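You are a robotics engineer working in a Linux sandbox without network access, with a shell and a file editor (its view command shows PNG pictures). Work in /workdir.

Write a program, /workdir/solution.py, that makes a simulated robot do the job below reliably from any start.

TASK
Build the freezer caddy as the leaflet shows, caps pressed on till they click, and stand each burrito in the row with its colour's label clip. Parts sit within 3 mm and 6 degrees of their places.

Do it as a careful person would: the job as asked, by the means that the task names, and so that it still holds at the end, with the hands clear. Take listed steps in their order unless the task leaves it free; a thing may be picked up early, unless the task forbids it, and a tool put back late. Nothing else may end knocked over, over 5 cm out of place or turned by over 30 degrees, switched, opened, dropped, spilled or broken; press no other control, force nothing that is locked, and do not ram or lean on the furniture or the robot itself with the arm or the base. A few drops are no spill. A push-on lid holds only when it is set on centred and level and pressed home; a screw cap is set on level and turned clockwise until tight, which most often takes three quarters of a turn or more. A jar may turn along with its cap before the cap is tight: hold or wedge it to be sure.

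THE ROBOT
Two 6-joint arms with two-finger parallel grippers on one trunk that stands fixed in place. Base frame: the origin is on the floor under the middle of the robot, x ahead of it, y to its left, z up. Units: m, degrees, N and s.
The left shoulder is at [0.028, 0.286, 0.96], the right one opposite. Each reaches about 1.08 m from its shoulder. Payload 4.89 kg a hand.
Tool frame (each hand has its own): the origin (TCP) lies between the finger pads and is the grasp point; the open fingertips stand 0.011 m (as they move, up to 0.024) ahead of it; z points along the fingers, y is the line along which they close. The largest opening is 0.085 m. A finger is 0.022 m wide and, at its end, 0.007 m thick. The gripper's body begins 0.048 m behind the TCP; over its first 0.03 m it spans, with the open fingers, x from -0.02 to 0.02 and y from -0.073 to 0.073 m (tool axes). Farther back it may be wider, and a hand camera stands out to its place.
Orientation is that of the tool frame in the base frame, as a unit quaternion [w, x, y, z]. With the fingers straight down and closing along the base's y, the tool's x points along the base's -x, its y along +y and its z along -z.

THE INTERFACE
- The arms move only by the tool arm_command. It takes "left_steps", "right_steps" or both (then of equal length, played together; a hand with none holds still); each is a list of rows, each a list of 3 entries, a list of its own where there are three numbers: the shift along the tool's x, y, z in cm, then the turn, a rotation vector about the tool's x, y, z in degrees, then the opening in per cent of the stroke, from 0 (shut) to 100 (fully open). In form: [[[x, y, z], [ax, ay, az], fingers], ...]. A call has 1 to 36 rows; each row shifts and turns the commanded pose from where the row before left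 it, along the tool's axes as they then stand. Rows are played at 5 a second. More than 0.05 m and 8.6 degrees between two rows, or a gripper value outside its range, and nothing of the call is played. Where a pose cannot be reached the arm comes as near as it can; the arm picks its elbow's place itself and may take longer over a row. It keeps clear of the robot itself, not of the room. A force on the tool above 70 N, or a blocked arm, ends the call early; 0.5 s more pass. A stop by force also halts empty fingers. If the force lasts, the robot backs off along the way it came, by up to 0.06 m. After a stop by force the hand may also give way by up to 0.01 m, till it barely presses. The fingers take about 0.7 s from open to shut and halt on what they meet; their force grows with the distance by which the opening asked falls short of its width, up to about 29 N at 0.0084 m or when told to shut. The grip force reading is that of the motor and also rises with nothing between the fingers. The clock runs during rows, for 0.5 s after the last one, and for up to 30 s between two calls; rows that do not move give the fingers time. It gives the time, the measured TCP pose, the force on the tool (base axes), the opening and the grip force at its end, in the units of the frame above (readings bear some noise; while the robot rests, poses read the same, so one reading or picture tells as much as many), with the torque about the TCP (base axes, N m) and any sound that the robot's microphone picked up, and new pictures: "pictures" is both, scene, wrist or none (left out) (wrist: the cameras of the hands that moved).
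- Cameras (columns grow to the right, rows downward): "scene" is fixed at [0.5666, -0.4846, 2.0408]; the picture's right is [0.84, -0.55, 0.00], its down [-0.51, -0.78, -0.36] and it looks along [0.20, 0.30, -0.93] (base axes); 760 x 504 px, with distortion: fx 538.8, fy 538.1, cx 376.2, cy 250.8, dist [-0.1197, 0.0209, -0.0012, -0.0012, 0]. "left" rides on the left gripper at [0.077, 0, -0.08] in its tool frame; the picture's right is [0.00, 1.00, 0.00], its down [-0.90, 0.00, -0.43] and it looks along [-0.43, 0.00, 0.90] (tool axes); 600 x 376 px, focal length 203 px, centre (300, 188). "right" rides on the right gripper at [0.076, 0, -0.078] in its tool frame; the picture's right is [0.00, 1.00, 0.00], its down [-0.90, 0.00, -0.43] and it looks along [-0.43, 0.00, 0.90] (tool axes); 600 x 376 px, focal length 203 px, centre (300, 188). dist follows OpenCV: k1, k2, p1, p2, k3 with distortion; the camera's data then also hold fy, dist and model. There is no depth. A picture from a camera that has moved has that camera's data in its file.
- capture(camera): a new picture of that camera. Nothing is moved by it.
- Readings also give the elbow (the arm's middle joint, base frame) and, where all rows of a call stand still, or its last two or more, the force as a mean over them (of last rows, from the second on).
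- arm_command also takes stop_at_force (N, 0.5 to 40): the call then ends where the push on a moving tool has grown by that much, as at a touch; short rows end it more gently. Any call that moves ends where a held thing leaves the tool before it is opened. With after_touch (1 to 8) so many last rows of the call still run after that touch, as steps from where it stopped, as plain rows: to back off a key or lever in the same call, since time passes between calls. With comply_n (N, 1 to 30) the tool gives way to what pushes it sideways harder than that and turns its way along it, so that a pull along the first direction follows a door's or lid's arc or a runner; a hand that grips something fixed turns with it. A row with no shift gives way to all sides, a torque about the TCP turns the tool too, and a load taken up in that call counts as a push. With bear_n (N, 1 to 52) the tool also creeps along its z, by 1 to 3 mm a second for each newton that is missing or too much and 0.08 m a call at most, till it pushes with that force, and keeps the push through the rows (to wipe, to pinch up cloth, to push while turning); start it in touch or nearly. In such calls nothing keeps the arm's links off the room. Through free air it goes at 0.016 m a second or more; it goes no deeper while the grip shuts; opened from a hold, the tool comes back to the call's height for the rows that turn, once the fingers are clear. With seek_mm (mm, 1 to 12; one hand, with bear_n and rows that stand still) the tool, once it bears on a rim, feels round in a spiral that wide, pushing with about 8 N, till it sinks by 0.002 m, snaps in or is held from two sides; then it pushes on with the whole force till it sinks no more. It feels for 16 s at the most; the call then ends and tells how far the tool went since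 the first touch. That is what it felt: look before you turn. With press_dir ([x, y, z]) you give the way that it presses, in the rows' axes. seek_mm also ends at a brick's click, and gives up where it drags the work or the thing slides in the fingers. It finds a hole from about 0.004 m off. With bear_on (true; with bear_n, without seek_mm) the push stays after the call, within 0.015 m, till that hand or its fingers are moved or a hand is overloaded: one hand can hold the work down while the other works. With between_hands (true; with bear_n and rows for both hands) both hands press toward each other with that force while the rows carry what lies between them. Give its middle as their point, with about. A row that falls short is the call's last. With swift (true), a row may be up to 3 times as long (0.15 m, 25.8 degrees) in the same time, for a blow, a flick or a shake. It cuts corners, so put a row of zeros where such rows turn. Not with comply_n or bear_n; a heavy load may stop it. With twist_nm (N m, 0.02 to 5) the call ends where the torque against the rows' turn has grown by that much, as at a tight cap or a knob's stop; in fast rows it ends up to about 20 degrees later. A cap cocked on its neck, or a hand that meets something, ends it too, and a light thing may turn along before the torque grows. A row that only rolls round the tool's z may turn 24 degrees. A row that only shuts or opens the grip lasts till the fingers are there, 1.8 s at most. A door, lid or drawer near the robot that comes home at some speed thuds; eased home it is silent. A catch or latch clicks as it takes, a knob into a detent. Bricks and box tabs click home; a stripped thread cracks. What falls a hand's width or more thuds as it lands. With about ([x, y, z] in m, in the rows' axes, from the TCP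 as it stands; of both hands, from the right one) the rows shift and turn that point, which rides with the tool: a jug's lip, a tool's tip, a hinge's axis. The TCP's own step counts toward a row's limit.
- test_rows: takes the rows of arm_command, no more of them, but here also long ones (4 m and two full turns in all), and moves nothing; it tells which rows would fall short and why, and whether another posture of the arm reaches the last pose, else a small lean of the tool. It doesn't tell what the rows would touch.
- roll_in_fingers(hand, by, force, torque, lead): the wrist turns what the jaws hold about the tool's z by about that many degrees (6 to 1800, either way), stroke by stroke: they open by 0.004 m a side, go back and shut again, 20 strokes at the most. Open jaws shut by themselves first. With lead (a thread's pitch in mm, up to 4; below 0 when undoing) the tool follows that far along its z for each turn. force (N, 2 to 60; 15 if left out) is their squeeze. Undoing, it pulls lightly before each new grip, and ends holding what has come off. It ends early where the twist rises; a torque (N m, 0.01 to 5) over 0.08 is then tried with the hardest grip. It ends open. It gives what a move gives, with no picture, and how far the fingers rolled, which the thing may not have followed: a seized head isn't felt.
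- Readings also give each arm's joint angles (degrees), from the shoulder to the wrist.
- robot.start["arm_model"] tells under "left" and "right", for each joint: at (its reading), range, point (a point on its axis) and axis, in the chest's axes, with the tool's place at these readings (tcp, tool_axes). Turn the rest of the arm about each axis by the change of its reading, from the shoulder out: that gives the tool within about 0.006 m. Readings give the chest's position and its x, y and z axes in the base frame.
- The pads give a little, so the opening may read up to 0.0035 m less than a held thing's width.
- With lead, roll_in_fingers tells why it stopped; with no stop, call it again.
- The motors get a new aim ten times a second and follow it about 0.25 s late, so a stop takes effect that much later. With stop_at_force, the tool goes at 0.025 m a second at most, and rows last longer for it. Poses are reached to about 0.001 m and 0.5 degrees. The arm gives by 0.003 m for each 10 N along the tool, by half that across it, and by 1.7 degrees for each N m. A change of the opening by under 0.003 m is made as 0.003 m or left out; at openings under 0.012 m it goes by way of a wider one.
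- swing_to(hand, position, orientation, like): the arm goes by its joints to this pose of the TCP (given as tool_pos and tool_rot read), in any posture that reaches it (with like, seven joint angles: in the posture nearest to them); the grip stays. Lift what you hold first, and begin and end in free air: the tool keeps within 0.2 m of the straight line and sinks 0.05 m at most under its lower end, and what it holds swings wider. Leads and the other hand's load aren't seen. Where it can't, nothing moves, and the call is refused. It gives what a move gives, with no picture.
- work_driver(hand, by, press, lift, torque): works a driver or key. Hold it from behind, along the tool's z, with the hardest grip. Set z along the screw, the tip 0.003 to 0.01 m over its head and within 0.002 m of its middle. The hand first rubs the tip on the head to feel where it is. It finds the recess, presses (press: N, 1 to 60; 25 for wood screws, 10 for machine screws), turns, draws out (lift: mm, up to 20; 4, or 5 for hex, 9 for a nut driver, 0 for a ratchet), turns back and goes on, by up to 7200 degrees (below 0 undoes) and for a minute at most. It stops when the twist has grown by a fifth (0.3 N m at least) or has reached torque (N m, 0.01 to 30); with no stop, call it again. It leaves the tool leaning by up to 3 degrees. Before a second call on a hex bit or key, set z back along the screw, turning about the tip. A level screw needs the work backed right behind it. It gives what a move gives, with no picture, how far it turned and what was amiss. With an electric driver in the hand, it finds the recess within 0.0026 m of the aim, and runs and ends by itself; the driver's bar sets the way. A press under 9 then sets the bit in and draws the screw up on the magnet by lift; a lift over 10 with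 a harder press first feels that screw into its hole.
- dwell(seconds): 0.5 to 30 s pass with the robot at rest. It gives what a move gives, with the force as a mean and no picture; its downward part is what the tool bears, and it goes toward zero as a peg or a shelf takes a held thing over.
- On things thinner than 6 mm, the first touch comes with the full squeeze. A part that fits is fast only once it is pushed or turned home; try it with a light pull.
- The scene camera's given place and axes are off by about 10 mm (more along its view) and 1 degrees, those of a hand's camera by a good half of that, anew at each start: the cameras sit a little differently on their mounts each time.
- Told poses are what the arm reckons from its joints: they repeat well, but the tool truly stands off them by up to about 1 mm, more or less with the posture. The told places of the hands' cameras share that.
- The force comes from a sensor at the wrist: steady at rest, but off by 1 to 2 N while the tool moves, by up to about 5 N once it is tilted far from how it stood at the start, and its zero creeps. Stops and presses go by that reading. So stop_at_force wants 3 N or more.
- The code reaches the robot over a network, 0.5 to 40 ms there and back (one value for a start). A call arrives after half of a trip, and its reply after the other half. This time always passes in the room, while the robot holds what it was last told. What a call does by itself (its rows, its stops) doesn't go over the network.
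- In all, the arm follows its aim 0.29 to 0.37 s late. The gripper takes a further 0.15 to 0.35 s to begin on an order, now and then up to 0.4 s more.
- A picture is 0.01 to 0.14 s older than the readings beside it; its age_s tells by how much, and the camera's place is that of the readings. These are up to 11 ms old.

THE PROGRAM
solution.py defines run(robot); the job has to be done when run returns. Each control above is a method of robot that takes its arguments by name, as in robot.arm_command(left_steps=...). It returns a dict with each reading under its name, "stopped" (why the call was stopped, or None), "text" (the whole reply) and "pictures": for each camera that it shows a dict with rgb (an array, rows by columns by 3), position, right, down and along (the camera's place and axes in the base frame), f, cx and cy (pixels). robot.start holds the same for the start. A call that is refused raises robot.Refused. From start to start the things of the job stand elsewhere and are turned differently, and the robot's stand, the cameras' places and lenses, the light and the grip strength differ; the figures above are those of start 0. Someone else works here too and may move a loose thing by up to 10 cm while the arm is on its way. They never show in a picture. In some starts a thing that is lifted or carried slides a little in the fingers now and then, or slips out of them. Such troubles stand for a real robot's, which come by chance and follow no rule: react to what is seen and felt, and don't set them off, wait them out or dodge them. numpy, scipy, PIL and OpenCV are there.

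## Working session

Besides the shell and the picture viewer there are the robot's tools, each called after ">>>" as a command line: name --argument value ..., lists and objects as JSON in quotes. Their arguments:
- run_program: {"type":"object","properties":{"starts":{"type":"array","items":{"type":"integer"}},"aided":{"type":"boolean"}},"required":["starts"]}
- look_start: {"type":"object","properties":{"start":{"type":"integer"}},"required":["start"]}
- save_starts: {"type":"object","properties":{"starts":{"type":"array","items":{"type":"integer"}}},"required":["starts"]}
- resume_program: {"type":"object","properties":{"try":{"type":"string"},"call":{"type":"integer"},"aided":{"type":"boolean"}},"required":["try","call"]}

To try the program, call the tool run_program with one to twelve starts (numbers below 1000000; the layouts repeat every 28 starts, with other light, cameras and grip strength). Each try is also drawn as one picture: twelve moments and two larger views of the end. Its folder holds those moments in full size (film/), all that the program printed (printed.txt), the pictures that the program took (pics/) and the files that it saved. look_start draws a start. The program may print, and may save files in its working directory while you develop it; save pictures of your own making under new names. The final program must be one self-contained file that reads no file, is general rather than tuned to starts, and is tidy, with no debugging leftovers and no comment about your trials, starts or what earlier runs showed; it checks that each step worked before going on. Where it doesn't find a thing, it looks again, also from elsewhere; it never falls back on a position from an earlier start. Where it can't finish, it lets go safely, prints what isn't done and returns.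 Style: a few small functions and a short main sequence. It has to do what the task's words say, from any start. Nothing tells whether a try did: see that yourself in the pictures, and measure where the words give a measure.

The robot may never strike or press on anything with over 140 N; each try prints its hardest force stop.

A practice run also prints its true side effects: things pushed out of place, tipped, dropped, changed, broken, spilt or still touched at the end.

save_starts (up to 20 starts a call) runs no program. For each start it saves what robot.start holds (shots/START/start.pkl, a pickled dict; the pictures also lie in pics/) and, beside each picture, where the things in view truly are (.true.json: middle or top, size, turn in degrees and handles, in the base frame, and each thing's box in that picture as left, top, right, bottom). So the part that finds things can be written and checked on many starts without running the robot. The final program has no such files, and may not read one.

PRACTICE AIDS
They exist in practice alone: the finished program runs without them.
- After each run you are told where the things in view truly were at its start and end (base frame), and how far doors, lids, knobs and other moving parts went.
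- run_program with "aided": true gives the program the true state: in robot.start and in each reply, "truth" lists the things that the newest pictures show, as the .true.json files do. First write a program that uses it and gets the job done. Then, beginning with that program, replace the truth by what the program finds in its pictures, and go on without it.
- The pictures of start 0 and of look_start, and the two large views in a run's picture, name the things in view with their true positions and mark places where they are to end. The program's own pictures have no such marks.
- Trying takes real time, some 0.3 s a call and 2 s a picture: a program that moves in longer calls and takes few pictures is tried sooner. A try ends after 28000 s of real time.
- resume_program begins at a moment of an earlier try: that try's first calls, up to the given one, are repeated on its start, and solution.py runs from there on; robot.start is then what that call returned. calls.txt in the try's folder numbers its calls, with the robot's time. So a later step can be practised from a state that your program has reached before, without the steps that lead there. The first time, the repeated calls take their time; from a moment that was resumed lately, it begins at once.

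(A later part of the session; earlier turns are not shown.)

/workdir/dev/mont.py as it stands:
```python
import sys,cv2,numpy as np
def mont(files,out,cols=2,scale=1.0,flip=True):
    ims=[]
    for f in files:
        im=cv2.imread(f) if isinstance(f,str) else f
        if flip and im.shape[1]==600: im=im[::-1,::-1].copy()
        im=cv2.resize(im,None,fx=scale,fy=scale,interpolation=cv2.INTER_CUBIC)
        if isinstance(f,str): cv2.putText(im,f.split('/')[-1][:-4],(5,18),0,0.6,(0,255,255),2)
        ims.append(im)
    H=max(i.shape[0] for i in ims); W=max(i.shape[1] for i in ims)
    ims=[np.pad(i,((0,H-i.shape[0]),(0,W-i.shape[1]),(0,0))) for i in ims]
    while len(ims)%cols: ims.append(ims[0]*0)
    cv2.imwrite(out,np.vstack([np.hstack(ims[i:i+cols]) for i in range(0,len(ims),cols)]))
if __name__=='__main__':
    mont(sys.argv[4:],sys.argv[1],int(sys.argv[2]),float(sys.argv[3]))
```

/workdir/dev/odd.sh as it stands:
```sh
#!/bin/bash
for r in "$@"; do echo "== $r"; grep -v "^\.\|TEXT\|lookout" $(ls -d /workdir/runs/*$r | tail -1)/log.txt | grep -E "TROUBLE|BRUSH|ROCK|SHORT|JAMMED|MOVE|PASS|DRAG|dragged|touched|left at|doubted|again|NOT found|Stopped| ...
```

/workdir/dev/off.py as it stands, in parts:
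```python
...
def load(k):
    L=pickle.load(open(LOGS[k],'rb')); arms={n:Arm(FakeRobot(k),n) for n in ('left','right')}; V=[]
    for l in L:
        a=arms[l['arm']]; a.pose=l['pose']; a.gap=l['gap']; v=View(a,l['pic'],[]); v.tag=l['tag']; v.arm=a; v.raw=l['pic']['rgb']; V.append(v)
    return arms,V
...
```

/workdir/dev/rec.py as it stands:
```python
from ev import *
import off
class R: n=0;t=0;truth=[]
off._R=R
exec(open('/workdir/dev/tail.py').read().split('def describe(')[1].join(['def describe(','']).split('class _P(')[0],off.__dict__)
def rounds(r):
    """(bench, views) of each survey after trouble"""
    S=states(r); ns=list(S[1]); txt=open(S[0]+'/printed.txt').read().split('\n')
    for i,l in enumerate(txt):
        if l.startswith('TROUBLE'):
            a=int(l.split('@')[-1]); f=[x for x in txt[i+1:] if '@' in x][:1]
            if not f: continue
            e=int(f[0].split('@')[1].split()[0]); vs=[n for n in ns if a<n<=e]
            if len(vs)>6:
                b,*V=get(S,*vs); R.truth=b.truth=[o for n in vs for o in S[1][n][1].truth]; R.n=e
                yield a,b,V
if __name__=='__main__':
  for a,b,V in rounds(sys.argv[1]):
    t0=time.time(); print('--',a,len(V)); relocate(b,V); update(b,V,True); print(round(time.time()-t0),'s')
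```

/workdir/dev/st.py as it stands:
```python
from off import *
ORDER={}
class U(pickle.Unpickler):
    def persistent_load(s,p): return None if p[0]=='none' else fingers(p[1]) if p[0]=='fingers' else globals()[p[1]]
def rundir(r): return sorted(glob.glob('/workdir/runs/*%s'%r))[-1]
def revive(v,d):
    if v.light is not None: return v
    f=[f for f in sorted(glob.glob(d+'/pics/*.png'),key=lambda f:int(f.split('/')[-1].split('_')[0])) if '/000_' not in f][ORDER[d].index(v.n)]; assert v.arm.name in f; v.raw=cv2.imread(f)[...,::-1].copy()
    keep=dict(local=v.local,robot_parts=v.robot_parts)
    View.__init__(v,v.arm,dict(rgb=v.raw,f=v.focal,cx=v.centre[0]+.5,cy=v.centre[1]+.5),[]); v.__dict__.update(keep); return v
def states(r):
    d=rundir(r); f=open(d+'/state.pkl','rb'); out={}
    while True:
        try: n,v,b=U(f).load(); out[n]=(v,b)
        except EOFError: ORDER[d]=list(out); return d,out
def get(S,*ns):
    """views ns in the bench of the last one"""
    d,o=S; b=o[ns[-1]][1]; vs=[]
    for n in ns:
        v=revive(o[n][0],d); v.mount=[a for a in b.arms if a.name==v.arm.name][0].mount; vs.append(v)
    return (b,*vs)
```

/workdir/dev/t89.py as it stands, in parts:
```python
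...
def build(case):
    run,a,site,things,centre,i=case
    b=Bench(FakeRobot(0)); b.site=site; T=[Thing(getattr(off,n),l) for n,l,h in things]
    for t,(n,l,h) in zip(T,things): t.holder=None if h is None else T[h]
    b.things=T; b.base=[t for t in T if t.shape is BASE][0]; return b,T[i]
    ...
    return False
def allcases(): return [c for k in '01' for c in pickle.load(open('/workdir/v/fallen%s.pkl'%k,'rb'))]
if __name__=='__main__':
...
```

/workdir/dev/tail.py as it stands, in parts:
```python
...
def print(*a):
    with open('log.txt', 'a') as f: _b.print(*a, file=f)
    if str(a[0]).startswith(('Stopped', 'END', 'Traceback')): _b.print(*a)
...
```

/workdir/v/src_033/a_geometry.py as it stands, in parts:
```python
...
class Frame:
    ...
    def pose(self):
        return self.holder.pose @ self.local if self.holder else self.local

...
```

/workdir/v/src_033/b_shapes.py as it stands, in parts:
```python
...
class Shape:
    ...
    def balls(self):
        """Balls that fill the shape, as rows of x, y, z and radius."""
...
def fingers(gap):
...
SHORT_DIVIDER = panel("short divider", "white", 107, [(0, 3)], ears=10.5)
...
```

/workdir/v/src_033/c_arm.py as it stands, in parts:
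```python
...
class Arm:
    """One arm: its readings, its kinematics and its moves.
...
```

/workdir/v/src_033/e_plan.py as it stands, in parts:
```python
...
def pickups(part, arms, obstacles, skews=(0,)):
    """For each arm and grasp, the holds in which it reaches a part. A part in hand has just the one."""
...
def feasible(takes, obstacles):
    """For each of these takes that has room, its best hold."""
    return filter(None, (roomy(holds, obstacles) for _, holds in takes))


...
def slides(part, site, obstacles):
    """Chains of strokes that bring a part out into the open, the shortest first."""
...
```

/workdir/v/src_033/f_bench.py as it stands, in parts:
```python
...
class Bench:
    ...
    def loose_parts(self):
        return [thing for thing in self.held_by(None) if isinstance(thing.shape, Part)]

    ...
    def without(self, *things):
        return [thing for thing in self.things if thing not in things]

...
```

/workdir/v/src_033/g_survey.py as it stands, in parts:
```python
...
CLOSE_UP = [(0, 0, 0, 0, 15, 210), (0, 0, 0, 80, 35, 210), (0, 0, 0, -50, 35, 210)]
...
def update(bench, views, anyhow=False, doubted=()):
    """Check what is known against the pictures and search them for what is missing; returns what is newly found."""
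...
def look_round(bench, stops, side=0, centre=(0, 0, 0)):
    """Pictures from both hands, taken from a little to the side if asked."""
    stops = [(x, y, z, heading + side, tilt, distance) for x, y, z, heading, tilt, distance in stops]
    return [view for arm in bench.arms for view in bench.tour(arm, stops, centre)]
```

>>> run_program --starts '[1,6,12,16,20,25]' --aided true

```text
start 1: the program ran to its end; ended at 3187 s after 880 calls; force stops 0; side effects: none; picture: runs/033_start1/film.png
truly, at the start (base frame, m): caddy base middle [0.81, -0.026, 0.951], turned -72.0 degrees; side panel middle [0.723, 0.182, 0.948], turned -72.0 degrees; end panel middle [0.627, 0.152, 0.948], turned -72.0 degrees; short divider middle [0.813, -0.261, 0.948], turned -72.0 degrees; side panel middle [0.77, 0.198, 0.948], turned -72.0 degrees; end panel middle [0.675, 0.167, 0.948], turned -72.0 degrees; short divider middle [0.86, -0.246, 0.948], turned -72.0 degrees; long divider middle [0.908, -0.231, 0.948], turned -72.0 degrees; label clip middle [0.709, -0.204, 0.927], turned 148.0 degrees; frozen burrito middle [0.576, 0.314, 0.931], turned 18.0 degrees; frozen burrito middle [0.646, 0.336, 0.931], turned 19.0 degrees; frozen burrito middle [0.823, 0.411, 0.931], turned 13.0 degrees; label clip middle [1.03, -0.355, 0.927], turned -157.0 degrees; frozen burrito middle [0.815, -0.439, 0.931], turned 13.0 degrees; frozen burrito middle [0.887, -0.416, 0.931], turned -161.0 degrees; frozen burrito middle [0.96, -0.393, 0.931], turned -158.0 degrees
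truly, at the end (base frame, m): caddy base middle [0.811, -0.028, 0.951], turned -71.0 degrees; side panel middle [0.864, -0.009, 0.952], turned -71.0 degrees; end panel middle [0.784, 0.051, 0.952], turned -161.0 degrees; short divider middle [0.803, -0.001, 0.952], turned 19.0 degrees; side panel middle [0.758, -0.046, 0.952], turned 109.0 degrees; end panel middle [0.838, -0.107, 0.952], turned -161.0 degrees; short divider middle [0.82, -0.054, 0.952], turned 19.0 degrees; long divider middle [0.856, -0.159, 0.912], turned 22.0 degrees; label clip middle [0.709, -0.204, 0.927], turned 148.0 degrees; frozen burrito middle [0.576, 0.314, 0.931], turned 18.0 degrees; frozen burrito middle [0.646, 0.336, 0.931], turned 19.0 degrees; frozen burrito middle [0.823, 0.411, 0.931], turned 13.0 degrees; label clip middle [1.03, -0.355, 0.927], turned -157.0 degrees; frozen burrito middle [0.815, -0.439, 0.931], turned 13.0 degrees; frozen burrito middle [0.887, -0.416, 0.931], turned -161.0 degrees; frozen burrito middle [0.96, -0.393, 0.931], turned -158.0 degrees
END calls 880 time 3186.7 cpu 891

start 6: the program ran to its end; ended at 2841 s after 821 calls; force stops 0; side effects: none; picture: runs/033_start6/film.png
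truly, at the start (base frame, m): caddy base middle [0.81, -0.026, 0.951], turned -72.0 degrees; side panel middle [0.723, 0.182, 0.948], turned -72.0 degrees; end panel middle [0.627, 0.152, 0.948], turned -72.0 degrees; short divider middle [0.813, -0.261, 0.948], turned -72.0 degrees; side panel middle [0.77, 0.198, 0.948], turned -72.0 degrees; end panel middle [0.675, 0.167, 0.948], turned -72.0 degrees; short divider middle [0.86, -0.246, 0.948], turned -72.0 degrees; long divider middle [0.908, -0.231, 0.948], turned -72.0 degrees; label clip middle [0.718, -0.134, 0.927], turned -55.0 degrees; frozen burrito middle [0.592, 0.294, 0.931], turned 29.0 degrees; frozen burrito middle [0.646, 0.336, 0.931], turned 19.0 degrees; frozen burrito middle [0.9, 0.369, 0.931], turned 10.0 degrees; label clip middle [0.922, -0.506, 0.927], turned 19.0 degrees; frozen burrito middle [0.815, -0.439, 0.931], turned 13.0 degrees; frozen burrito middle [0.887, -0.416, 0.931], turned -161.0 degrees; frozen burrito middle [1.069, -0.386, 0.931], turned -169.0 degrees
truly, at the end (base frame, m): caddy base middle [0.811, -0.025, 0.951], turned -72.0 degrees; side panel middle [0.865, -0.008, 0.952], turned -72.0 degrees; end panel middle [0.785, 0.055, 0.952], turned 18.0 degrees; short divider middle [0.803, 0.001, 0.952], turned -162.0 degrees; side panel middle [0.758, -0.043, 0.952], turned -72.0 degrees; end panel middle [0.837, -0.106, 0.952], turned -162.0 degrees; short divider middle [0.82, -0.052, 0.952], turned -162.0 degrees; long divider middle [0.811, -0.026, 0.952], turned 108.0 degrees; label clip middle [0.694, -0.054, 0.927], turned -13.0 degrees; frozen burrito middle [0.592, 0.294, 0.931], turned 29.0 degrees; frozen burrito middle [0.646, 0.336, 0.931],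 turned 19.0 degrees; frozen burrito middle [0.9, 0.369, 0.931], turned 10.0 degrees; label clip middle [0.922, -0.506, 0.927], turned 19.0 degrees; frozen burrito middle [0.815, -0.439, 0.931], turned 13.0 degrees; frozen burrito middle [0.887, -0.416, 0.931], turned -161.0 degrees; frozen burrito middle [1.069, -0.386, 0.931], turned -169.0 degrees
END calls 821 time 2841.0 cpu 722

start 12: the program did not end by itself; ended at 2627 s after 723 calls; force stops 0; side effects: none; picture: runs/033_start12/film.png
truly, at the start (base frame, m): caddy base middle [0.846, -0.061, 0.951], turned -72.0 degrees; side panel middle [0.758, 0.147, 0.948], turned -72.0 degrees; end panel middle [0.663, 0.117, 0.948], turned -72.0 degrees; short divider middle [0.848, -0.297, 0.948], turned -72.0 degrees; side panel middle [0.806, 0.162, 0.948], turned -72.0 degrees; end panel middle [0.71, 0.132, 0.948], turned -72.0 degrees; short divider middle [0.896, -0.281, 0.948], turned -72.0 degrees; long divider middle [0.943, -0.266, 0.948], turned -72.0 degrees; label clip middle [0.742, -0.257, 0.927], turned -80.0 degrees; frozen burrito middle [0.609, 0.278, 0.931], turned 14.0 degrees; frozen burrito middle [0.661, 0.329, 0.931], turned 32.0 degrees; frozen burrito middle [0.873, 0.383, 0.931], turned 3.0 degrees; label clip middle [0.784, -0.193, 0.927], turned 152.0 degrees; frozen burrito middle [0.847, -0.478, 0.931], turned 9.0 degrees; frozen burrito middle [0.923, -0.451, 0.931], turned -161.0 degrees; frozen burrito middle [1.066, -0.388, 0.931], turned -137.0 degrees
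truly, at the end (base frame, m): caddy base middle [0.846, -0.06, 0.951], turned -73.0 degrees; side panel middle [0.9, -0.044, 0.952], turned -73.0 degrees; end panel middle [0.871, -0.14, 0.952], turned -163.0 degrees; short divider middle [0.857, -0.216, 0.936], turned -71.0 degrees; side panel middle [0.793, -0.076, 0.952], turned -73.0 degrees; end panel middle [0.821, 0.02, 0.952], turned 17.0 degrees; short divider middle [0.823, -0.305, 0.935], turned -72.0 degrees; long divider middle [0.943, -0.266, 0.948], turned -72.0 degrees; label clip middle [0.742, -0.257, 0.927], turned -80.0 degrees; frozen burrito middle [0.609, 0.278, 0.931], turned 14.0 degrees; frozen burrito middle [0.661, 0.329, 0.931], turned 32.0 degrees; frozen burrito middle [0.873, 0.383, 0.931], turned 3.0 degrees; label clip middle [0.784, -0.193, 0.927], turned 152.0 degrees; frozen burrito middle [0.847, -0.478, 0.931], turned 9.0 degrees; frozen burrito middle [0.923, -0.451, 0.931], turned -161.0 degrees; frozen burrito middle [1.066, -0.388, 0.931], turned -137.0 degrees

start 16: the program ran to its end; ended at 3703 s after 986 calls; force stops 0; side effects: none; picture: runs/033_start16/film.png
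truly, at the start (base frame, m): caddy base middle [0.846, -0.061, 0.951], turned -72.0 degrees; side panel middle [0.758, 0.147, 0.948], turned -72.0 degrees; end panel middle [0.663, 0.117, 0.948], turned -72.0 degrees; short divider middle [0.848, -0.297, 0.948], turned -72.0 degrees; side panel middle [0.806, 0.162, 0.948], turned -72.0 degrees; end panel middle [0.71, 0.132, 0.948], turned -72.0 degrees; short divider middle [0.896, -0.281, 0.948], turned -72.0 degrees; long divider middle [0.943, -0.266, 0.948], turned -72.0 degrees; label clip middle [0.978, -0.19, 0.927], turned -126.0 degrees; frozen burrito middle [0.609, 0.283, 0.931], turned 25.0 degrees; frozen burrito middle [0.681, 0.301, 0.931], turned 19.0 degrees; frozen burrito middle [0.852, 0.377, 0.931], turned 21.0 degrees; label clip middle [0.785, -0.211, 0.927], turned -47.0 degrees; frozen burrito middle [0.85, -0.474, 0.931], turned 13.0 degrees; frozen burrito middle [0.923, -0.451, 0.931], turned -161.0 degrees; frozen burrito middle [1.061, -0.371, 0.931], turned -170.0 degrees
truly, at the end (base frame, m): caddy base middle [0.855, -0.059, 0.951], turned -70.0 degrees; side panel middle [0.908, -0.04, 0.952], turned -70.0 degrees; end panel middle [0.826, 0.02, 0.952], turned 20.0 degrees; short divider middle [0.846, -0.032, 0.952], turned -160.0 degrees; side panel middle [0.802, -0.077, 0.952], turned 110.0 degrees; end panel middle [0.883, -0.137, 0.952], turned 20.0 degrees; short divider middle [0.866, -0.096, 0.953], turned 24.0 degrees; long divider middle [0.915, -0.194, 0.912], turned -168.0 degrees; label clip middle [1.006, -0.214, 0.927], turned -122.0 degrees; frozen burrito middle [0.609, 0.283, 0.931], turned 25.0 degrees; frozen burrito middle [0.681, 0.301, 0.931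], turned 19.0 degrees; frozen burrito middle [0.852, 0.377, 0.931], turned 21.0 degrees; label clip middle [0.732, -0.166, 0.915], turned 67.0 degrees; frozen burrito middle [0.85, -0.474, 0.931], turned 13.0 degrees; frozen burrito middle [0.923, -0.451, 0.931], turned -161.0 degrees; frozen burrito middle [1.061, -0.371, 0.931], turned -170.0 degrees
Stopped, as the long divider is out of reach. Not in place: short divider, long divider, cap, cap, cap, cap, red clip, green clip, red burrito, red burrito, red burrito, green burrito, green burrito, green burrito.
END calls 986 time 3702.7 cpu 994

start 20: the program ran to its end; ended at 2889 s after 847 calls; force stops 0; side effects: none; picture: runs/033_start20/film.png
truly, at the start (base frame, m): caddy base middle [0.775, 0.151, 0.951], turned -72.0 degrees; side panel middle [0.687, 0.359, 0.948], turned -72.0 degrees; end panel middle [0.592, 0.329, 0.948], turned -72.0 degrees; short divider middle [0.777, -0.085, 0.948], turned -72.0 degrees; side panel middle [0.735, 0.374, 0.948], turned -72.0 degrees; end panel middle [0.64, 0.344, 0.948], turned -72.0 degrees; short divider middle [0.825, -0.069, 0.948], turned -72.0 degrees; long divider middle [0.872, -0.054, 0.948], turned -72.0 degrees; label clip middle [0.678, -0.036, 0.927], turned -74.0 degrees; frozen burrito middle [0.538, 0.49, 0.931], turned 14.0 degrees; frozen burrito middle [0.611, 0.513, 0.931], turned 19.0 degrees; frozen burrito middle [0.815, 0.583, 0.931], turned 1.0 degrees; label clip middle [0.987, -0.064, 0.927], turned 169.0 degrees; frozen burrito middle [0.78, -0.262, 0.931], turned 13.0 degrees; frozen burrito middle [0.852, -0.239, 0.931], turned -161.0 degrees; frozen burrito middle [0.963, -0.197, 0.931],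 turned -163.0 degrees
truly, at the end (base frame, m): caddy base middle [0.776, 0.152, 0.951], turned -72.0 degrees; side panel middle [0.722, 0.135, 0.952], turned -72.0 degrees; end panel middle [0.75, 0.232, 0.952], turned 18.0 degrees; short divider middle [0.767, 0.179, 0.952], turned -162.0 degrees; side panel middle [0.829, 0.169, 0.952], turned -72.0 degrees; end panel middle [0.801, 0.072, 0.952], turned 18.0 degrees; short divider middle [0.784, 0.125, 0.952], turned -162.0 degrees; long divider middle [0.776, 0.152, 0.952], turned -73.0 degrees; label clip middle [0.667, 0.118, 0.927], turned -14.0 degrees; frozen burrito middle [0.538, 0.49, 0.931], turned 14.0 degrees; frozen burrito middle [0.611, 0.513, 0.931], turned 19.0 degrees; frozen burrito middle [0.815, 0.583, 0.931], turned 1.0 degrees; label clip middle [0.987, -0.064, 0.927], turned 169.0 degrees; frozen burrito middle [0.78, -0.262, 0.931], turned 13.0 degrees; frozen burrito middle [0.852, -0.239, 0.931], turned -161.0 degrees; frozen burrito middle [0.963, -0.197, 0.931], turned -163.0 degrees
END calls 847 time 2889.3 cpu 782

start 25: the simulator could not run this start; take another
```

```bash
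cd /workdir; for s in 1 6 12 16 20 25; do echo "== $s: $(grep -c INJECT runs/033_start$s/log.txt) drops"; grep -E "FAILED|Traceback|Stopped|Error" runs/033_start$s/log.txt | cut -c1-200; done
```

```text
== 1: 7 drops
FAILED 6 long divider the long divider is out of reach @878
== 6: 7 drops
== 12: 6 drops
FAILED 4 short divider the short divider is out of reach @559
== 16: 7 drops
FAILED 5 short divider the left arm did not arrive: stopped in row 19 (left hand): the force on the tool changed by as much as was asked; the commanded pose now lies on the row's line, as far along as
FAILED 6 long divider the long divider is out of reach @984
Stopped, as the long divider is out of reach. Not in place: short divider, long divider, cap, cap, cap, cap, red clip, green clip, red burrito, red burrito, red burrito, green burrito, green burrito, 
== 20: 7 drops
== 25: 3 drops
```

```bash
cd /workdir && for s in 1 6 12 16 20 25; do echo "== $s"; ls -l --time-style=full-iso runs/033_start$s/ | awk '{print $5,$7,$9}' | tr '\n' ';' | cut -c1-400; echo; done; cat runs/033_start12/printed.txt; tail -5 runs/033_start12/log.txt | cut -c1-250; tail -3 runs/033_start12/calls.txt; tail -5 runs/033_start25/log.txt | cut -c1-250; free -m; df -h /workdir | tail -1; dmesg 2>/dev/null | tail -5; pgrep -af python
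```

```text
== 1
  ;20376 00:00:00.000000000 calls.txt;4096 12:46:51.116923876 film;1573407 00:00:00.000000000 film.png;15944 12:46:04.148921895 log.txt;20480 12:45:28.563027965 pics;34 12:46:04.148921895 printed.txt;90645 11:47:53.885184218 solution.py;3308254 12:45:28.592920396 state.pkl;

== 6
  ;19032 00:00:00.000000000 calls.txt;4096 12:42:05.240911818 film;1624350 00:00:00.000000000 film.png;17315 12:41:18.704909856 log.txt;20480 12:41:10.588909513 pics;34 12:41:18.704909856 printed.txt;90645 11:48:08.207293862 solution.py;2885036 12:41:10.652909516 state.pkl;

== 12
  ;16629 00:00:00.000000000 calls.txt;4096 12:38:17.024902193 film;1594700 00:00:00.000000000 film.png;10907 12:18:00.916850899 log.txt;20480 12:18:46.860852837 pics;0 11:47:53.789358370 printed.txt;90645 11:47:53.476316866 solution.py;2857158 12:19:02.368853491 state.pkl;

== 16
  ;22863 00:00:00.000000000 calls.txt;4096 12:49:42.196931092 film;1620809 00:00:00.000000000 film.png;18023 12:48:46.504928743 log.txt;24576 12:48:18.687229147 pics;249 12:48:46.504928743 printed.txt;90645 11:48:06.450308155 solution.py;3831306 12:48:18.708927571 state.pkl;

== 20
  ;19638 00:00:00.000000000 calls.txt;4096 12:44:01.720916731 film;1532872 00:00:00.000000000 film.png;16991 12:43:11.948914632 log.txt;20480 12:43:06.268914393 pics;34 12:43:11.948914632 printed.txt;90645 11:47:53.712328894 solution.py;2978314 12:43:06.308914394 state.pkl;

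== 25
  ;6057 12:39:46.424905963 log.txt;12288 11:57:25.452695445 pics;0 11:47:53.012774645 printed.txt;90645 11:47:52.735691096 solution.py;981950 11:57:25.476798790 state.pkl;

   gripped 4.0 [-0.1 -0.3 -0.   0.1  0.2  0.1] [ 0.3  0.6 -0.4]
INJECT ('carry', 4) row 4 of 7 at [230. -78. 130.] @675
TROUBLE something slipped out of the right hand @675
  caddy 0.79 [ 4.2 -8.5  0.3  0.   0.   3. ] [-1.  -3.4 -0.3  0.   0.  -1. ]
  found again short divider [0.78 0.77 0.32 0.28] askew @710 t2543 (224 -103 25 up+y yaw -0) TRUE[ 0.3 -0.5 -0.1] tilt 120
721 2619.5 s arm_command
722 2627.0 s arm_command
723 2627.0 s capture
  found again end panel [0.87 0.87 0.87 0.87] askew @264 t879 (-124 -30 8 up+y yaw 87) TRUE[0.3 0.  0. ] tilt 78
  doubted end panel @284 t965 (-124 -30 8 up+y yaw 87) TRUE[0.4 0.1 0. ] tilt 78
  found again end panel [0.85 0.85 0.85 0.85] askew @284 t965 (-124 -30 8 up-y yaw -93) TRUE[0.4 0.1 0. ] tilt 78
BRUSH 2
PASS end panel @284 t965 (-124 -30 8 up-y yaw -93) TRUE[0.4 0.1 0. ] tilt 78 [L c41 t12 r-12 e56 s29 o76 g(40 0)] [L c303 t46 r-27 e54 s22 o76 g(40 0)] [R c326 t55 r44 e33 s-12 o21 g(-3 26)] [-200.  -50.  120.]
               total        used        free      shared  buff/cache   available
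Mem:            3984         373        3482          13         374        3611
Swap:              0           0           0
/dev/vda        252G  7.6G   74G  10% /
```

```bash
cd /workdir && N=200 W=150 dev/odd.sh 033_start1 | tail -32;  N=200 W=150 dev/odd.sh 033_start12 | tail -42
```

```text
INJECT ('carry', 6) row 6 at [-72 -61 191] @253
 F end panel 0.84 @289 (-128 -82 2 up+y yaw 116) TRUE[0.9 0.5 0] tilt 90
PASS end panel @326 (-128 -82 2 up+y yaw 116) TRUE[0.7 0.5 0] tilt 90 [R c21 t0 r0 e68 s15 o76 g(-40 0)] [R c329 t53 r-42 e85 s129 o76 g(-40 0)] [L c3
INJECT ('carry', 6) row 6 at [-140 -78 103] @336
 F end panel 0.79 askew @371 (-153 -77 22 up-y yaw -13) TRUE[0.4 -0.1 1] tilt 90
PASS end panel @387 (-152 -77 23 up+y yaw 167) TRUE[0.1 0 0.3] tilt 90 [R c30 t9 r-1 e52 s64 o76 g(45 0)] [R c320 t48 r-37 e69 s-123 o76 g(45 0)] [L c
TROUBLE the end panel was not grasped @395
PASS end panel @429 (-145 -85 23 up+y yaw 176) TRUE[0 -0.5 -0.4] tilt 76 [R c35 t14 r-13 e72 s69 o70 g(5 0)] [R c313 t49 r-30 e65 s-115 o70 g(5 0)] [L
INJECT ('carry', 8) row 8 at [38 -10 179] @480
 F short divider 0.84 askew @516 (48 -131 13 up+y yaw -155) TRUE[-1.1 -0.1 0.3] tilt 88
 F cap 0.78 @516 (92 -115 8 up+z yaw 77) 
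 F short divider 0.81 askew @548 (48 -131 13 up+y yaw -155) TRUE[-0.8 -0.2 0.2] tilt 88
 F cap 0.8 @548 (92 -116 8 up+z yaw 84) 
PASS short divider @548 (48 -131 13 up+y yaw -155) TRUE[-0.8 -0.2 0.2] tilt 88 [R c16 t10 r-2 e84 s117 o76 g(-20 0)] [R c308 t44 r-26 e50 s129 o76 g(-
INJECT ('carry', 2) row 2 at [167 -6 179] @598
 F short divider 0.67 askew @634 (128 20 39 up-y yaw 135) TRUE[-0.1 -0.6 0.9] tilt 66
PASS short divider @651 (128 20 39 up-y yaw 135) TRUE[-0.1 -0.5 0.6] tilt 66 [R c85 t53 r-24 e42 s-105 o76 g(-35 0)] [R c295 t40 r-17 e43 s122 o76 g(-
INJECT ('carry', 8) row 8 at 135 @701
 F long divider 0.83 @737 (143 14 2 up+y yaw -86) TRUE[-0.6 -0.1 0] tilt 90
 F cap 0.93 @737 (170 120 8 up+z yaw 39) 
 F long divider 0.83 @771 (143 14 2 up+y yaw -86) TRUE[-0.7 0.2 0] tilt 90
 F cap 0.96 @771 (170 120 8 up+z yaw 51) 
BRUSH 2
BRUSH 4
BRUSH 6
PASS long divider @771 (143 14 2 up+y yaw -86) TRUE[-0.7 0.2 0] tilt 90 [R c102 t15 r0 e79 s-159 o82 g(61 0)] [R c300 t59 r-11 e86 s-96 o82 g(61 0)] [
 SHORT [0.1 -0.3 -26.6 -0.1 -0.3 -0.2] [6 36 79 -14 5 -159] [6 34 78 -14 5 -159] [-0.1 0.4 2.4]
TROUBLE the right arm did not arrive: row 18 (right hand): the force on the tool changed by as much as was asked; the commanded pose now lies on the r
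TROUBLE the long divider is out of reach @810
TROUBLE the long divider is out of reach @844
TROUBLE the long divider is out of reach @878
FAILED 6 long divider the long divider is out of reach @878
== 033_start12
INJECT ('carry', 3) row 3 at [-128 11 178] @53
 F side panel 0.83 askew @85 (-177 -1 40 up+z yaw -180) TRUE[0.5 -0.5 0.3] tilt 1
INJECT ('carry', 6) row 6 at [-65 -37 191] @136
 F side panel 0.87 askew @168 (-105 -35 48 up+z yaw -180) TRUE[0.5 0.2 0] tilt 26
INJECT ('carry', 7) row 7 at [-60 -37 191] @219
 F end panel 0.88 @254 (-226 138 2 up+y yaw -54) TRUE[-0.3 0.3 0] tilt 90
PASS end panel @294 (-226 139 2 up+y yaw -54) TRUE[0.1 -0.3 0] tilt 90 [L c26 t0 r0 e33 s-118 o76 g(40 0)] [L c303 t46 r-27 e54 s22 o76 g(40 0)] [R c3
INJECT ('carry', 4) row 4 at [-204 83 94] @309
 F end panel 0.89 @341 (-210 120 2 up+y yaw -15) TRUE[1 0.8 0] tilt 90
PASS end panel @359 (-210 120 2 up+y yaw -15) TRUE[0.9 0.2 0] tilt 90 [L c24 t0 r0 e35 s-82 o76 g(-40 0)] [L c296 t58 r-10 e102 s-57 o76 g(-40 0)] [R 
 ROCK at [-15.4 -0.1 -58.5 0 0 0.1]
 STOPPED row 8 (right hand): the held thing left the tool call 402
INJECT ('carry', 9) row 9 at [111 -45 191] @403
 F short divider 0.8 askew @438 (151 -47 30 up+z yaw 0) TRUE[0.3 -0.5 0.3] tilt 38
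BRUSH 2
BRUSH 4
BRUSH 6
TROUBLE the short divider is out of reach @456
TROUBLE the short divider is out of reach @489
TROUBLE the short divider is out of reach @525
TROUBLE the short divider is out of reach @559
FAILED 4 short divider the short divider is out of reach @559
TROUBLE the short divider is out of reach @559
TROUBLE the short divider is out of reach @593
TROUBLE the short divider is out of reach @627
MOVE short divider @663 (225 -25 38 up+z yaw -1) TRUE[-0.2 -1 0] tilt 2 to @663 (225 -77 38 up+z yaw -1) TRUE[0.3 51 0] tilt 2 [R c12 t0 r0 e34 s-73 o
INJECT ('carry', 4) row 4 at [230 -78 130] @675
 F short divider 0.78 askew @710 (224 -103 25 up+y yaw -0) TRUE[0.3 -0.5 -0.1] tilt 120
```

```bash
cd /workdir && N=200 W=170 dev/odd.sh 033_start16 | tail -42; cd v; export OMP_NUM_THREADS=1; cat > ../dev/t96.py <<'E'
# extra cases -> v/fallen2.pkl
from t90 import *
import st
def case(run,n,name):
    S=st.states(run); b0=S[1][min(k for k in S[1] if k>=n)][1]
    T=b0.things; nm={id(v):k for k,v in vars(st).items() if isinstance(v,st.Shape)}
    p=[t for t in T if t.shape.name==name and not t.holder and (t.askew or t.pose[2,2]<.5)][0]
    return (run,n,b0.site,[(nm[id(t.shape)],t.local,None if t.holder is None else T.index(t.holder)) for t in T],0,T.index(p))
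C=pickle.load(open('fallen2.pkl','rb')) if os.path.exists('fallen2.pkl') else []
for a in eval(sys.argv[1]): C.append(case(*a)); print(69+len(C)-1,a)
pickle.dump(C,open('fallen2.pkl','wb'))
E
sed -i "s/for k in '01' for c in/for k in '012' if os.path.exists('\/workdir\/v\/fallen%s.pkl'%k) for c in/" ../dev/t89.py
python ../dev/t96.py "[('033_start1',771,'long divider'),('033_start12',456,'short divider'),('033_start25',283,'end panel'),('033_start16',980,'long divider')]"; python ../dev/t90.py "69,70,71,72"
```

```text
 F cap 0.95 @443 (-67 -170 12 up+y yaw -15) 
PASS end panel @443 (-154 -129 7 up+y yaw 146) TRUE[-0.1 -0.9 -1.1] tilt 92 [R c17 t4 r2 e69 s49 o76 g(-20 0)] [R c311 t45 r-27 e40 s135 o76 g(-20 0)] [L c327 t55 r-45 e5
INJECT ('carry', 2) row 2 at [155 -57 191] @490
 F short divider 0.78 askew @525 (183 -50 49 up+y yaw -179) TRUE[-0.4 0.1 -1] tilt 57
PASS short divider @543 (183 -50 49 up-y yaw 1) TRUE[-0.3 0 -1] tilt 57 [R c77 t32 r-32 e85 s103 o70 g(40 0)] [R c300 t45 r-20 e58 s-102 o70 g(40 0)] [L c334 t56 r45 e34 
INJECT ('carry', 9) row 9 at [41 -8 192] @592
 F short divider 0.49 askew @627 (33 -7 44 up+y yaw -85) TRUE[0.5 -0.5 -1.2] tilt 82
BRUSH 2
BRUSH 4
BRUSH 6
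PASS short divider @645 (32 -7 44 up+y yaw -85) TRUE[0.6 -0.7 -0.9] tilt 82 [L c121 t61 r60 e52 s-58 o21 g(56 15)] [L c286 t57 r-0 e52 s51 o21 g(56 15)] [R c280 t48 r-0 e
 SHORT [-1.3 3.1 -4.3 -0.2 -0.3 -0.1] [-43 53 58 -38 53 -53] [-43 53 58 -38 53 -53] [-2 -0.6 -1]
TROUBLE the left arm did not arrive: it fell short @649
PASS short divider @679 (32 -7 44 up+y yaw -85) TRUE[0.6 -0.8 -0.9] tilt 82 [L c121 t61 r60 e52 s-58 o21 g(56 15)] [L c286 t57 r-0 e52 s51 o21 g(56 15)] [R c280 t48 r-0 e
 SHORT [0.3 0.8 -21.4 -0.2 0.1 -0] [-38 60 52 -42 50 -57] [-39 58 54 -41 51 -56] [-2.3 -1 -1.5]
TROUBLE the left arm did not arrive: row 19 (left hand): the force on the tool changed by as much as was asked; the commanded pose now lies on the row's line, as far alon
PASS short divider @719 (33 -0 44 up+y yaw -84) TRUE[0.2 0.3 -1] tilt 82 [L c121 t61 r60 e50 s-57 o21 g(56 15)] [L c286 t57 r-0 e52 s51 o21 g(56 15)] [R c280 t48 r-0 e77 
 SHORT [-0.2 0.6 -23.5 0 0 0.2] [-38 60 50 -41 50 -57] [-39 58 52 -40 51 -55] [-3 -0.4 -1.5]
TROUBLE the left arm did not arrive: row 17 (left hand): the force on the tool changed by as much as was asked; the commanded pose now lies on the row's line, as far alon
PASS short divider @757 (33 2 44 up+y yaw -83) TRUE[0 -0.4 -0.9] tilt 82 [L c123 t61 r60 e49 s-56 o21 g(56 15)] [L c286 t57 r-0 e52 s51 o21 g(56 15)] [R c280 t48 r-0 e77 
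 SHORT [-0.1 0.3 -23.1 0.1 -0.2 -0.1] [-38 61 49 -41 51 -56] [-39 59 51 -39 51 -55] [-2.7 0 -1.3]
TROUBLE the left arm did not arrive: row 19 (left hand): the force on the tool changed by as much as was asked; the commanded pose now lies on the row's line, as far alon
FAILED 5 short divider the left arm did not arrive: row 19 (left hand): the force on the tool changed by as much as was asked; the commanded pose now lies on the row's li
PASS long divider @764 (219 29 38 up+z yaw 0) TRUE[-0.1 -1.1 0] tilt 0 [R c34 t45 r0 e22 s97 o21 g(7 23)] [R c273 t33 r-0 e33 s-90 o21 g(7 23)] [L c269 t27 r-0 e86 s-67 o
INJECT ('carry', 8) row 8 at [56 -55 236] @777
 F long divider 0.8 @812 (142 21 2 up+y yaw -95) TRUE[-0.3 -0.1 0] tilt 90
 F red clip 0.86 @812 (188 102 17 up+z yaw -51) TRUE[0 0.1 0] tilt 0
 F green clip 0.9 @812 (61 -144 5 up+y yaw -40) TRUE[-0.9 -1.1 0] tilt 90
 F cap 0.91 @812 (10 -139 8 up+z yaw -54) 
 F long divider 0.76 @882 (142 22 2 up+y yaw -95) TRUE[-0.5 -0.3 0] tilt 90
 F red clip 0.86 @882 (188 102 17 up+z yaw -50) TRUE[0.1 -0.1 0] tilt 0
 F green clip 0.89 @882 (61 -144 5 up+y yaw -41) TRUE[-0.8 -1 0] tilt 90
 F cap 0.9 @882 (10 -139 8 up+z yaw -54) 
BRUSH 2
BRUSH 4
BRUSH 6
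TROUBLE the long divider is out of reach @882
TROUBLE the long divider is out of reach @914
TROUBLE the long divider is out of reach @950
TROUBLE the long divider is out of reach @984
FAILED 6 long divider the long divider is out of reach @984
Stopped, as the long divider is out of reach Not in place: short divider, long divider, cap, cap, cap, cap, red clip, green clip, red burrito, red burrito, red burrito, g
69 ('033_start1', 771, 'long divider')
70 ('033_start12', 456, 'short divider')
71 ('033_start25', 283, 'end panel')
72 ('033_start16', 980, 'long divider')
69 ('033_start1', 771) [[0.08, 0.0, -1.0, 142.68], [-1.0, 0.0, -0.08, 13.9], [0.0, 1.0, 0.0, 2.0]] clear 0.0 lift 40 reach 122 feasible 0 presses 84
70 ('033_start12', 456) [[1.0, 0.06, -0.08, 151.16], [0.0, 0.8, 0.6, -46.95], [0.09, -0.6, 0.8, 29.74]] clear -0.4 lift 50 reach 145 feasible 0 presses 193
71 ('033_start25', 283) [[0.05, -0.21, 0.98, -124.04], [1.0, 0.01, -0.05, -30.22], [0.0, 0.98, 0.21, 7.97]] clear -0.5 lift 10 reach 184 feasible 0 presses 197
72 ('033_start16', 980) [[-0.09, 0.0, -1.0, 142.39], [-1.0, -0.0, 0.09, 22.21], [0.0, 1.0, 0.0, 2.0]] clear 0.0 lift 35 reach 80 feasible 0 presses 48
```

View /workdir/v/a.png

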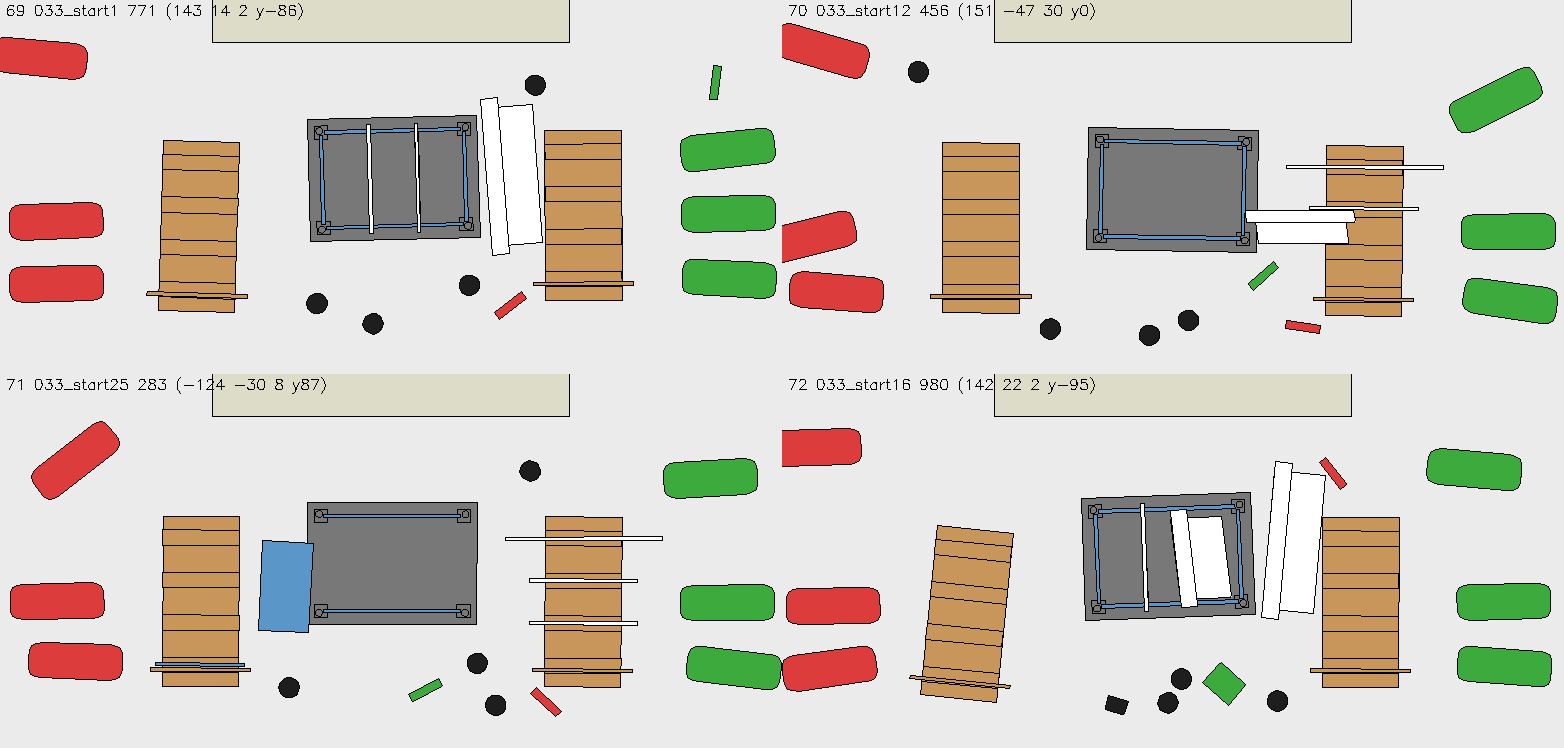

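```bash
cd /workdir/v; export OMP_NUM_THREADS=1; cat > ../dev/t97.py <<'E'
from t89 import *
import cProfile,pstats
b,p=build(allcases()[69]); fixed=b.without(*b.loose_parts())
print(len(p.shape.grasps),len(fingers(76).balls()),len(p.shape.balls()))
pr=cProfile.Profile(); pr.enable(); t0=time.time()
for i in range(3): any(feasible(pickups(p,b.arms,fixed),fixed))
print((time.time()-t0)/3); t0=time.time(); N=list(islice(slides(p,b.site,fixed[1:]),300)); print(len(N),time.time()-t0)
pr.disable(); pstats.Stats(pr).sort_stats('cumtime').print_stats(14)
E
python ../dev/t97.py | cut -c1-150 | grep -v "^$"; cat > ../dev/t98.py <<'E'
from st import *
import off,faulthandler; faulthandler.dump_traceback_later(200,exit=True)
S=states('033_start12'); ns=[k for k in S[1] if k>675]; print(ns,[S[1][k][0].arm.name[0] for k in ns])
b,*V=get(S,*ns); off.describe=lambda *a:''
found=[t for t in b.things if t.shape is SHORT_DIVIDER][-1:]
def mv(a,poses,*k,**kw): a.pose=poses[-1]; print('move',a.name,len(poses))
Arm.move=mv; b.look=lambda a:V[-1]
t0=time.time(); look_round(b,CLOSE_UP,0,(inv(b.site)@found[0].pose)[:3,3]); print(time.time()-t0)
update(b,V,True,found); print(time.time()-t0)
import resource; print(resource.getrusage(0).ru_maxrss/1e3)
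E
python ../dev/t98.py
```

```text
386 312 448
0.2819366455078125
7 0.06449556350708008
         806607 function calls (801651 primitive calls) in 0.910 seconds
   Ordered by: cumulative time
   List reduced from 161 to 14 due to restriction <14>
   ncalls  tottime  percall  cumtime  percall filename:lineno(function)
       75    0.000    0.000    0.522    0.007 {built-in method builtins.any}
     2319    0.002    0.000    0.522    0.000 /workdir/src/e_plan.py:83(<genexpr>)
     2316    0.009    0.000    0.520    0.000 /workdir/src/e_plan.py:50(roomy)
      708    0.090    0.000    0.400    0.001 /workdir/src/b_shapes.py:53(clearance)
      312    0.001    0.000    0.382    0.001 /workdir/src/e_plan.py:27(room)
        3    0.002    0.001    0.324    0.108 /workdir/src/e_plan.py:68(pickups)
     2316    0.013    0.000    0.301    0.000 /workdir/src/e_plan.py:33(stances)
     4194    0.089    0.000    0.244    0.000 /workdir/src/c_arm.py:37(posture)
     4776    0.064    0.000    0.199    0.000 /workdir/src/b_shapes.py:29(distance)
     3258    0.005    0.000    0.190    0.000 /workdir/src/c_arm.py:62(reaches)
     1083    0.002    0.000    0.184    0.000 {built-in method builtins.next}
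    41409    0.159    0.000    0.159    0.000 {method 'reduce' of 'numpy.ufunc' objects}
     1345    0.025    0.000    0.112    0.000 /workdir/src/a_geometry.py:46(offset)
[681, 683, 685, 688, 690, 692, 694, 698, 700, 702, 704, 706, 708, 710, 715, 717, 719, 723] ['l', 'l', 'l', 'l', 'l', 'l', 'l', 'r', 'r', 'r', 'r', 'r', 'r', 'r', 'l', 'l', 'l', 'r']
move right 28
move left 62
move left 17
move left 29
move left 62
move right 28
move right 20
move right 30
0.260974645614624
  doubted short divider 
  found again short divider [0.79 0.79 0.78 0.78] askew 
22.807386875152588
335.212
```

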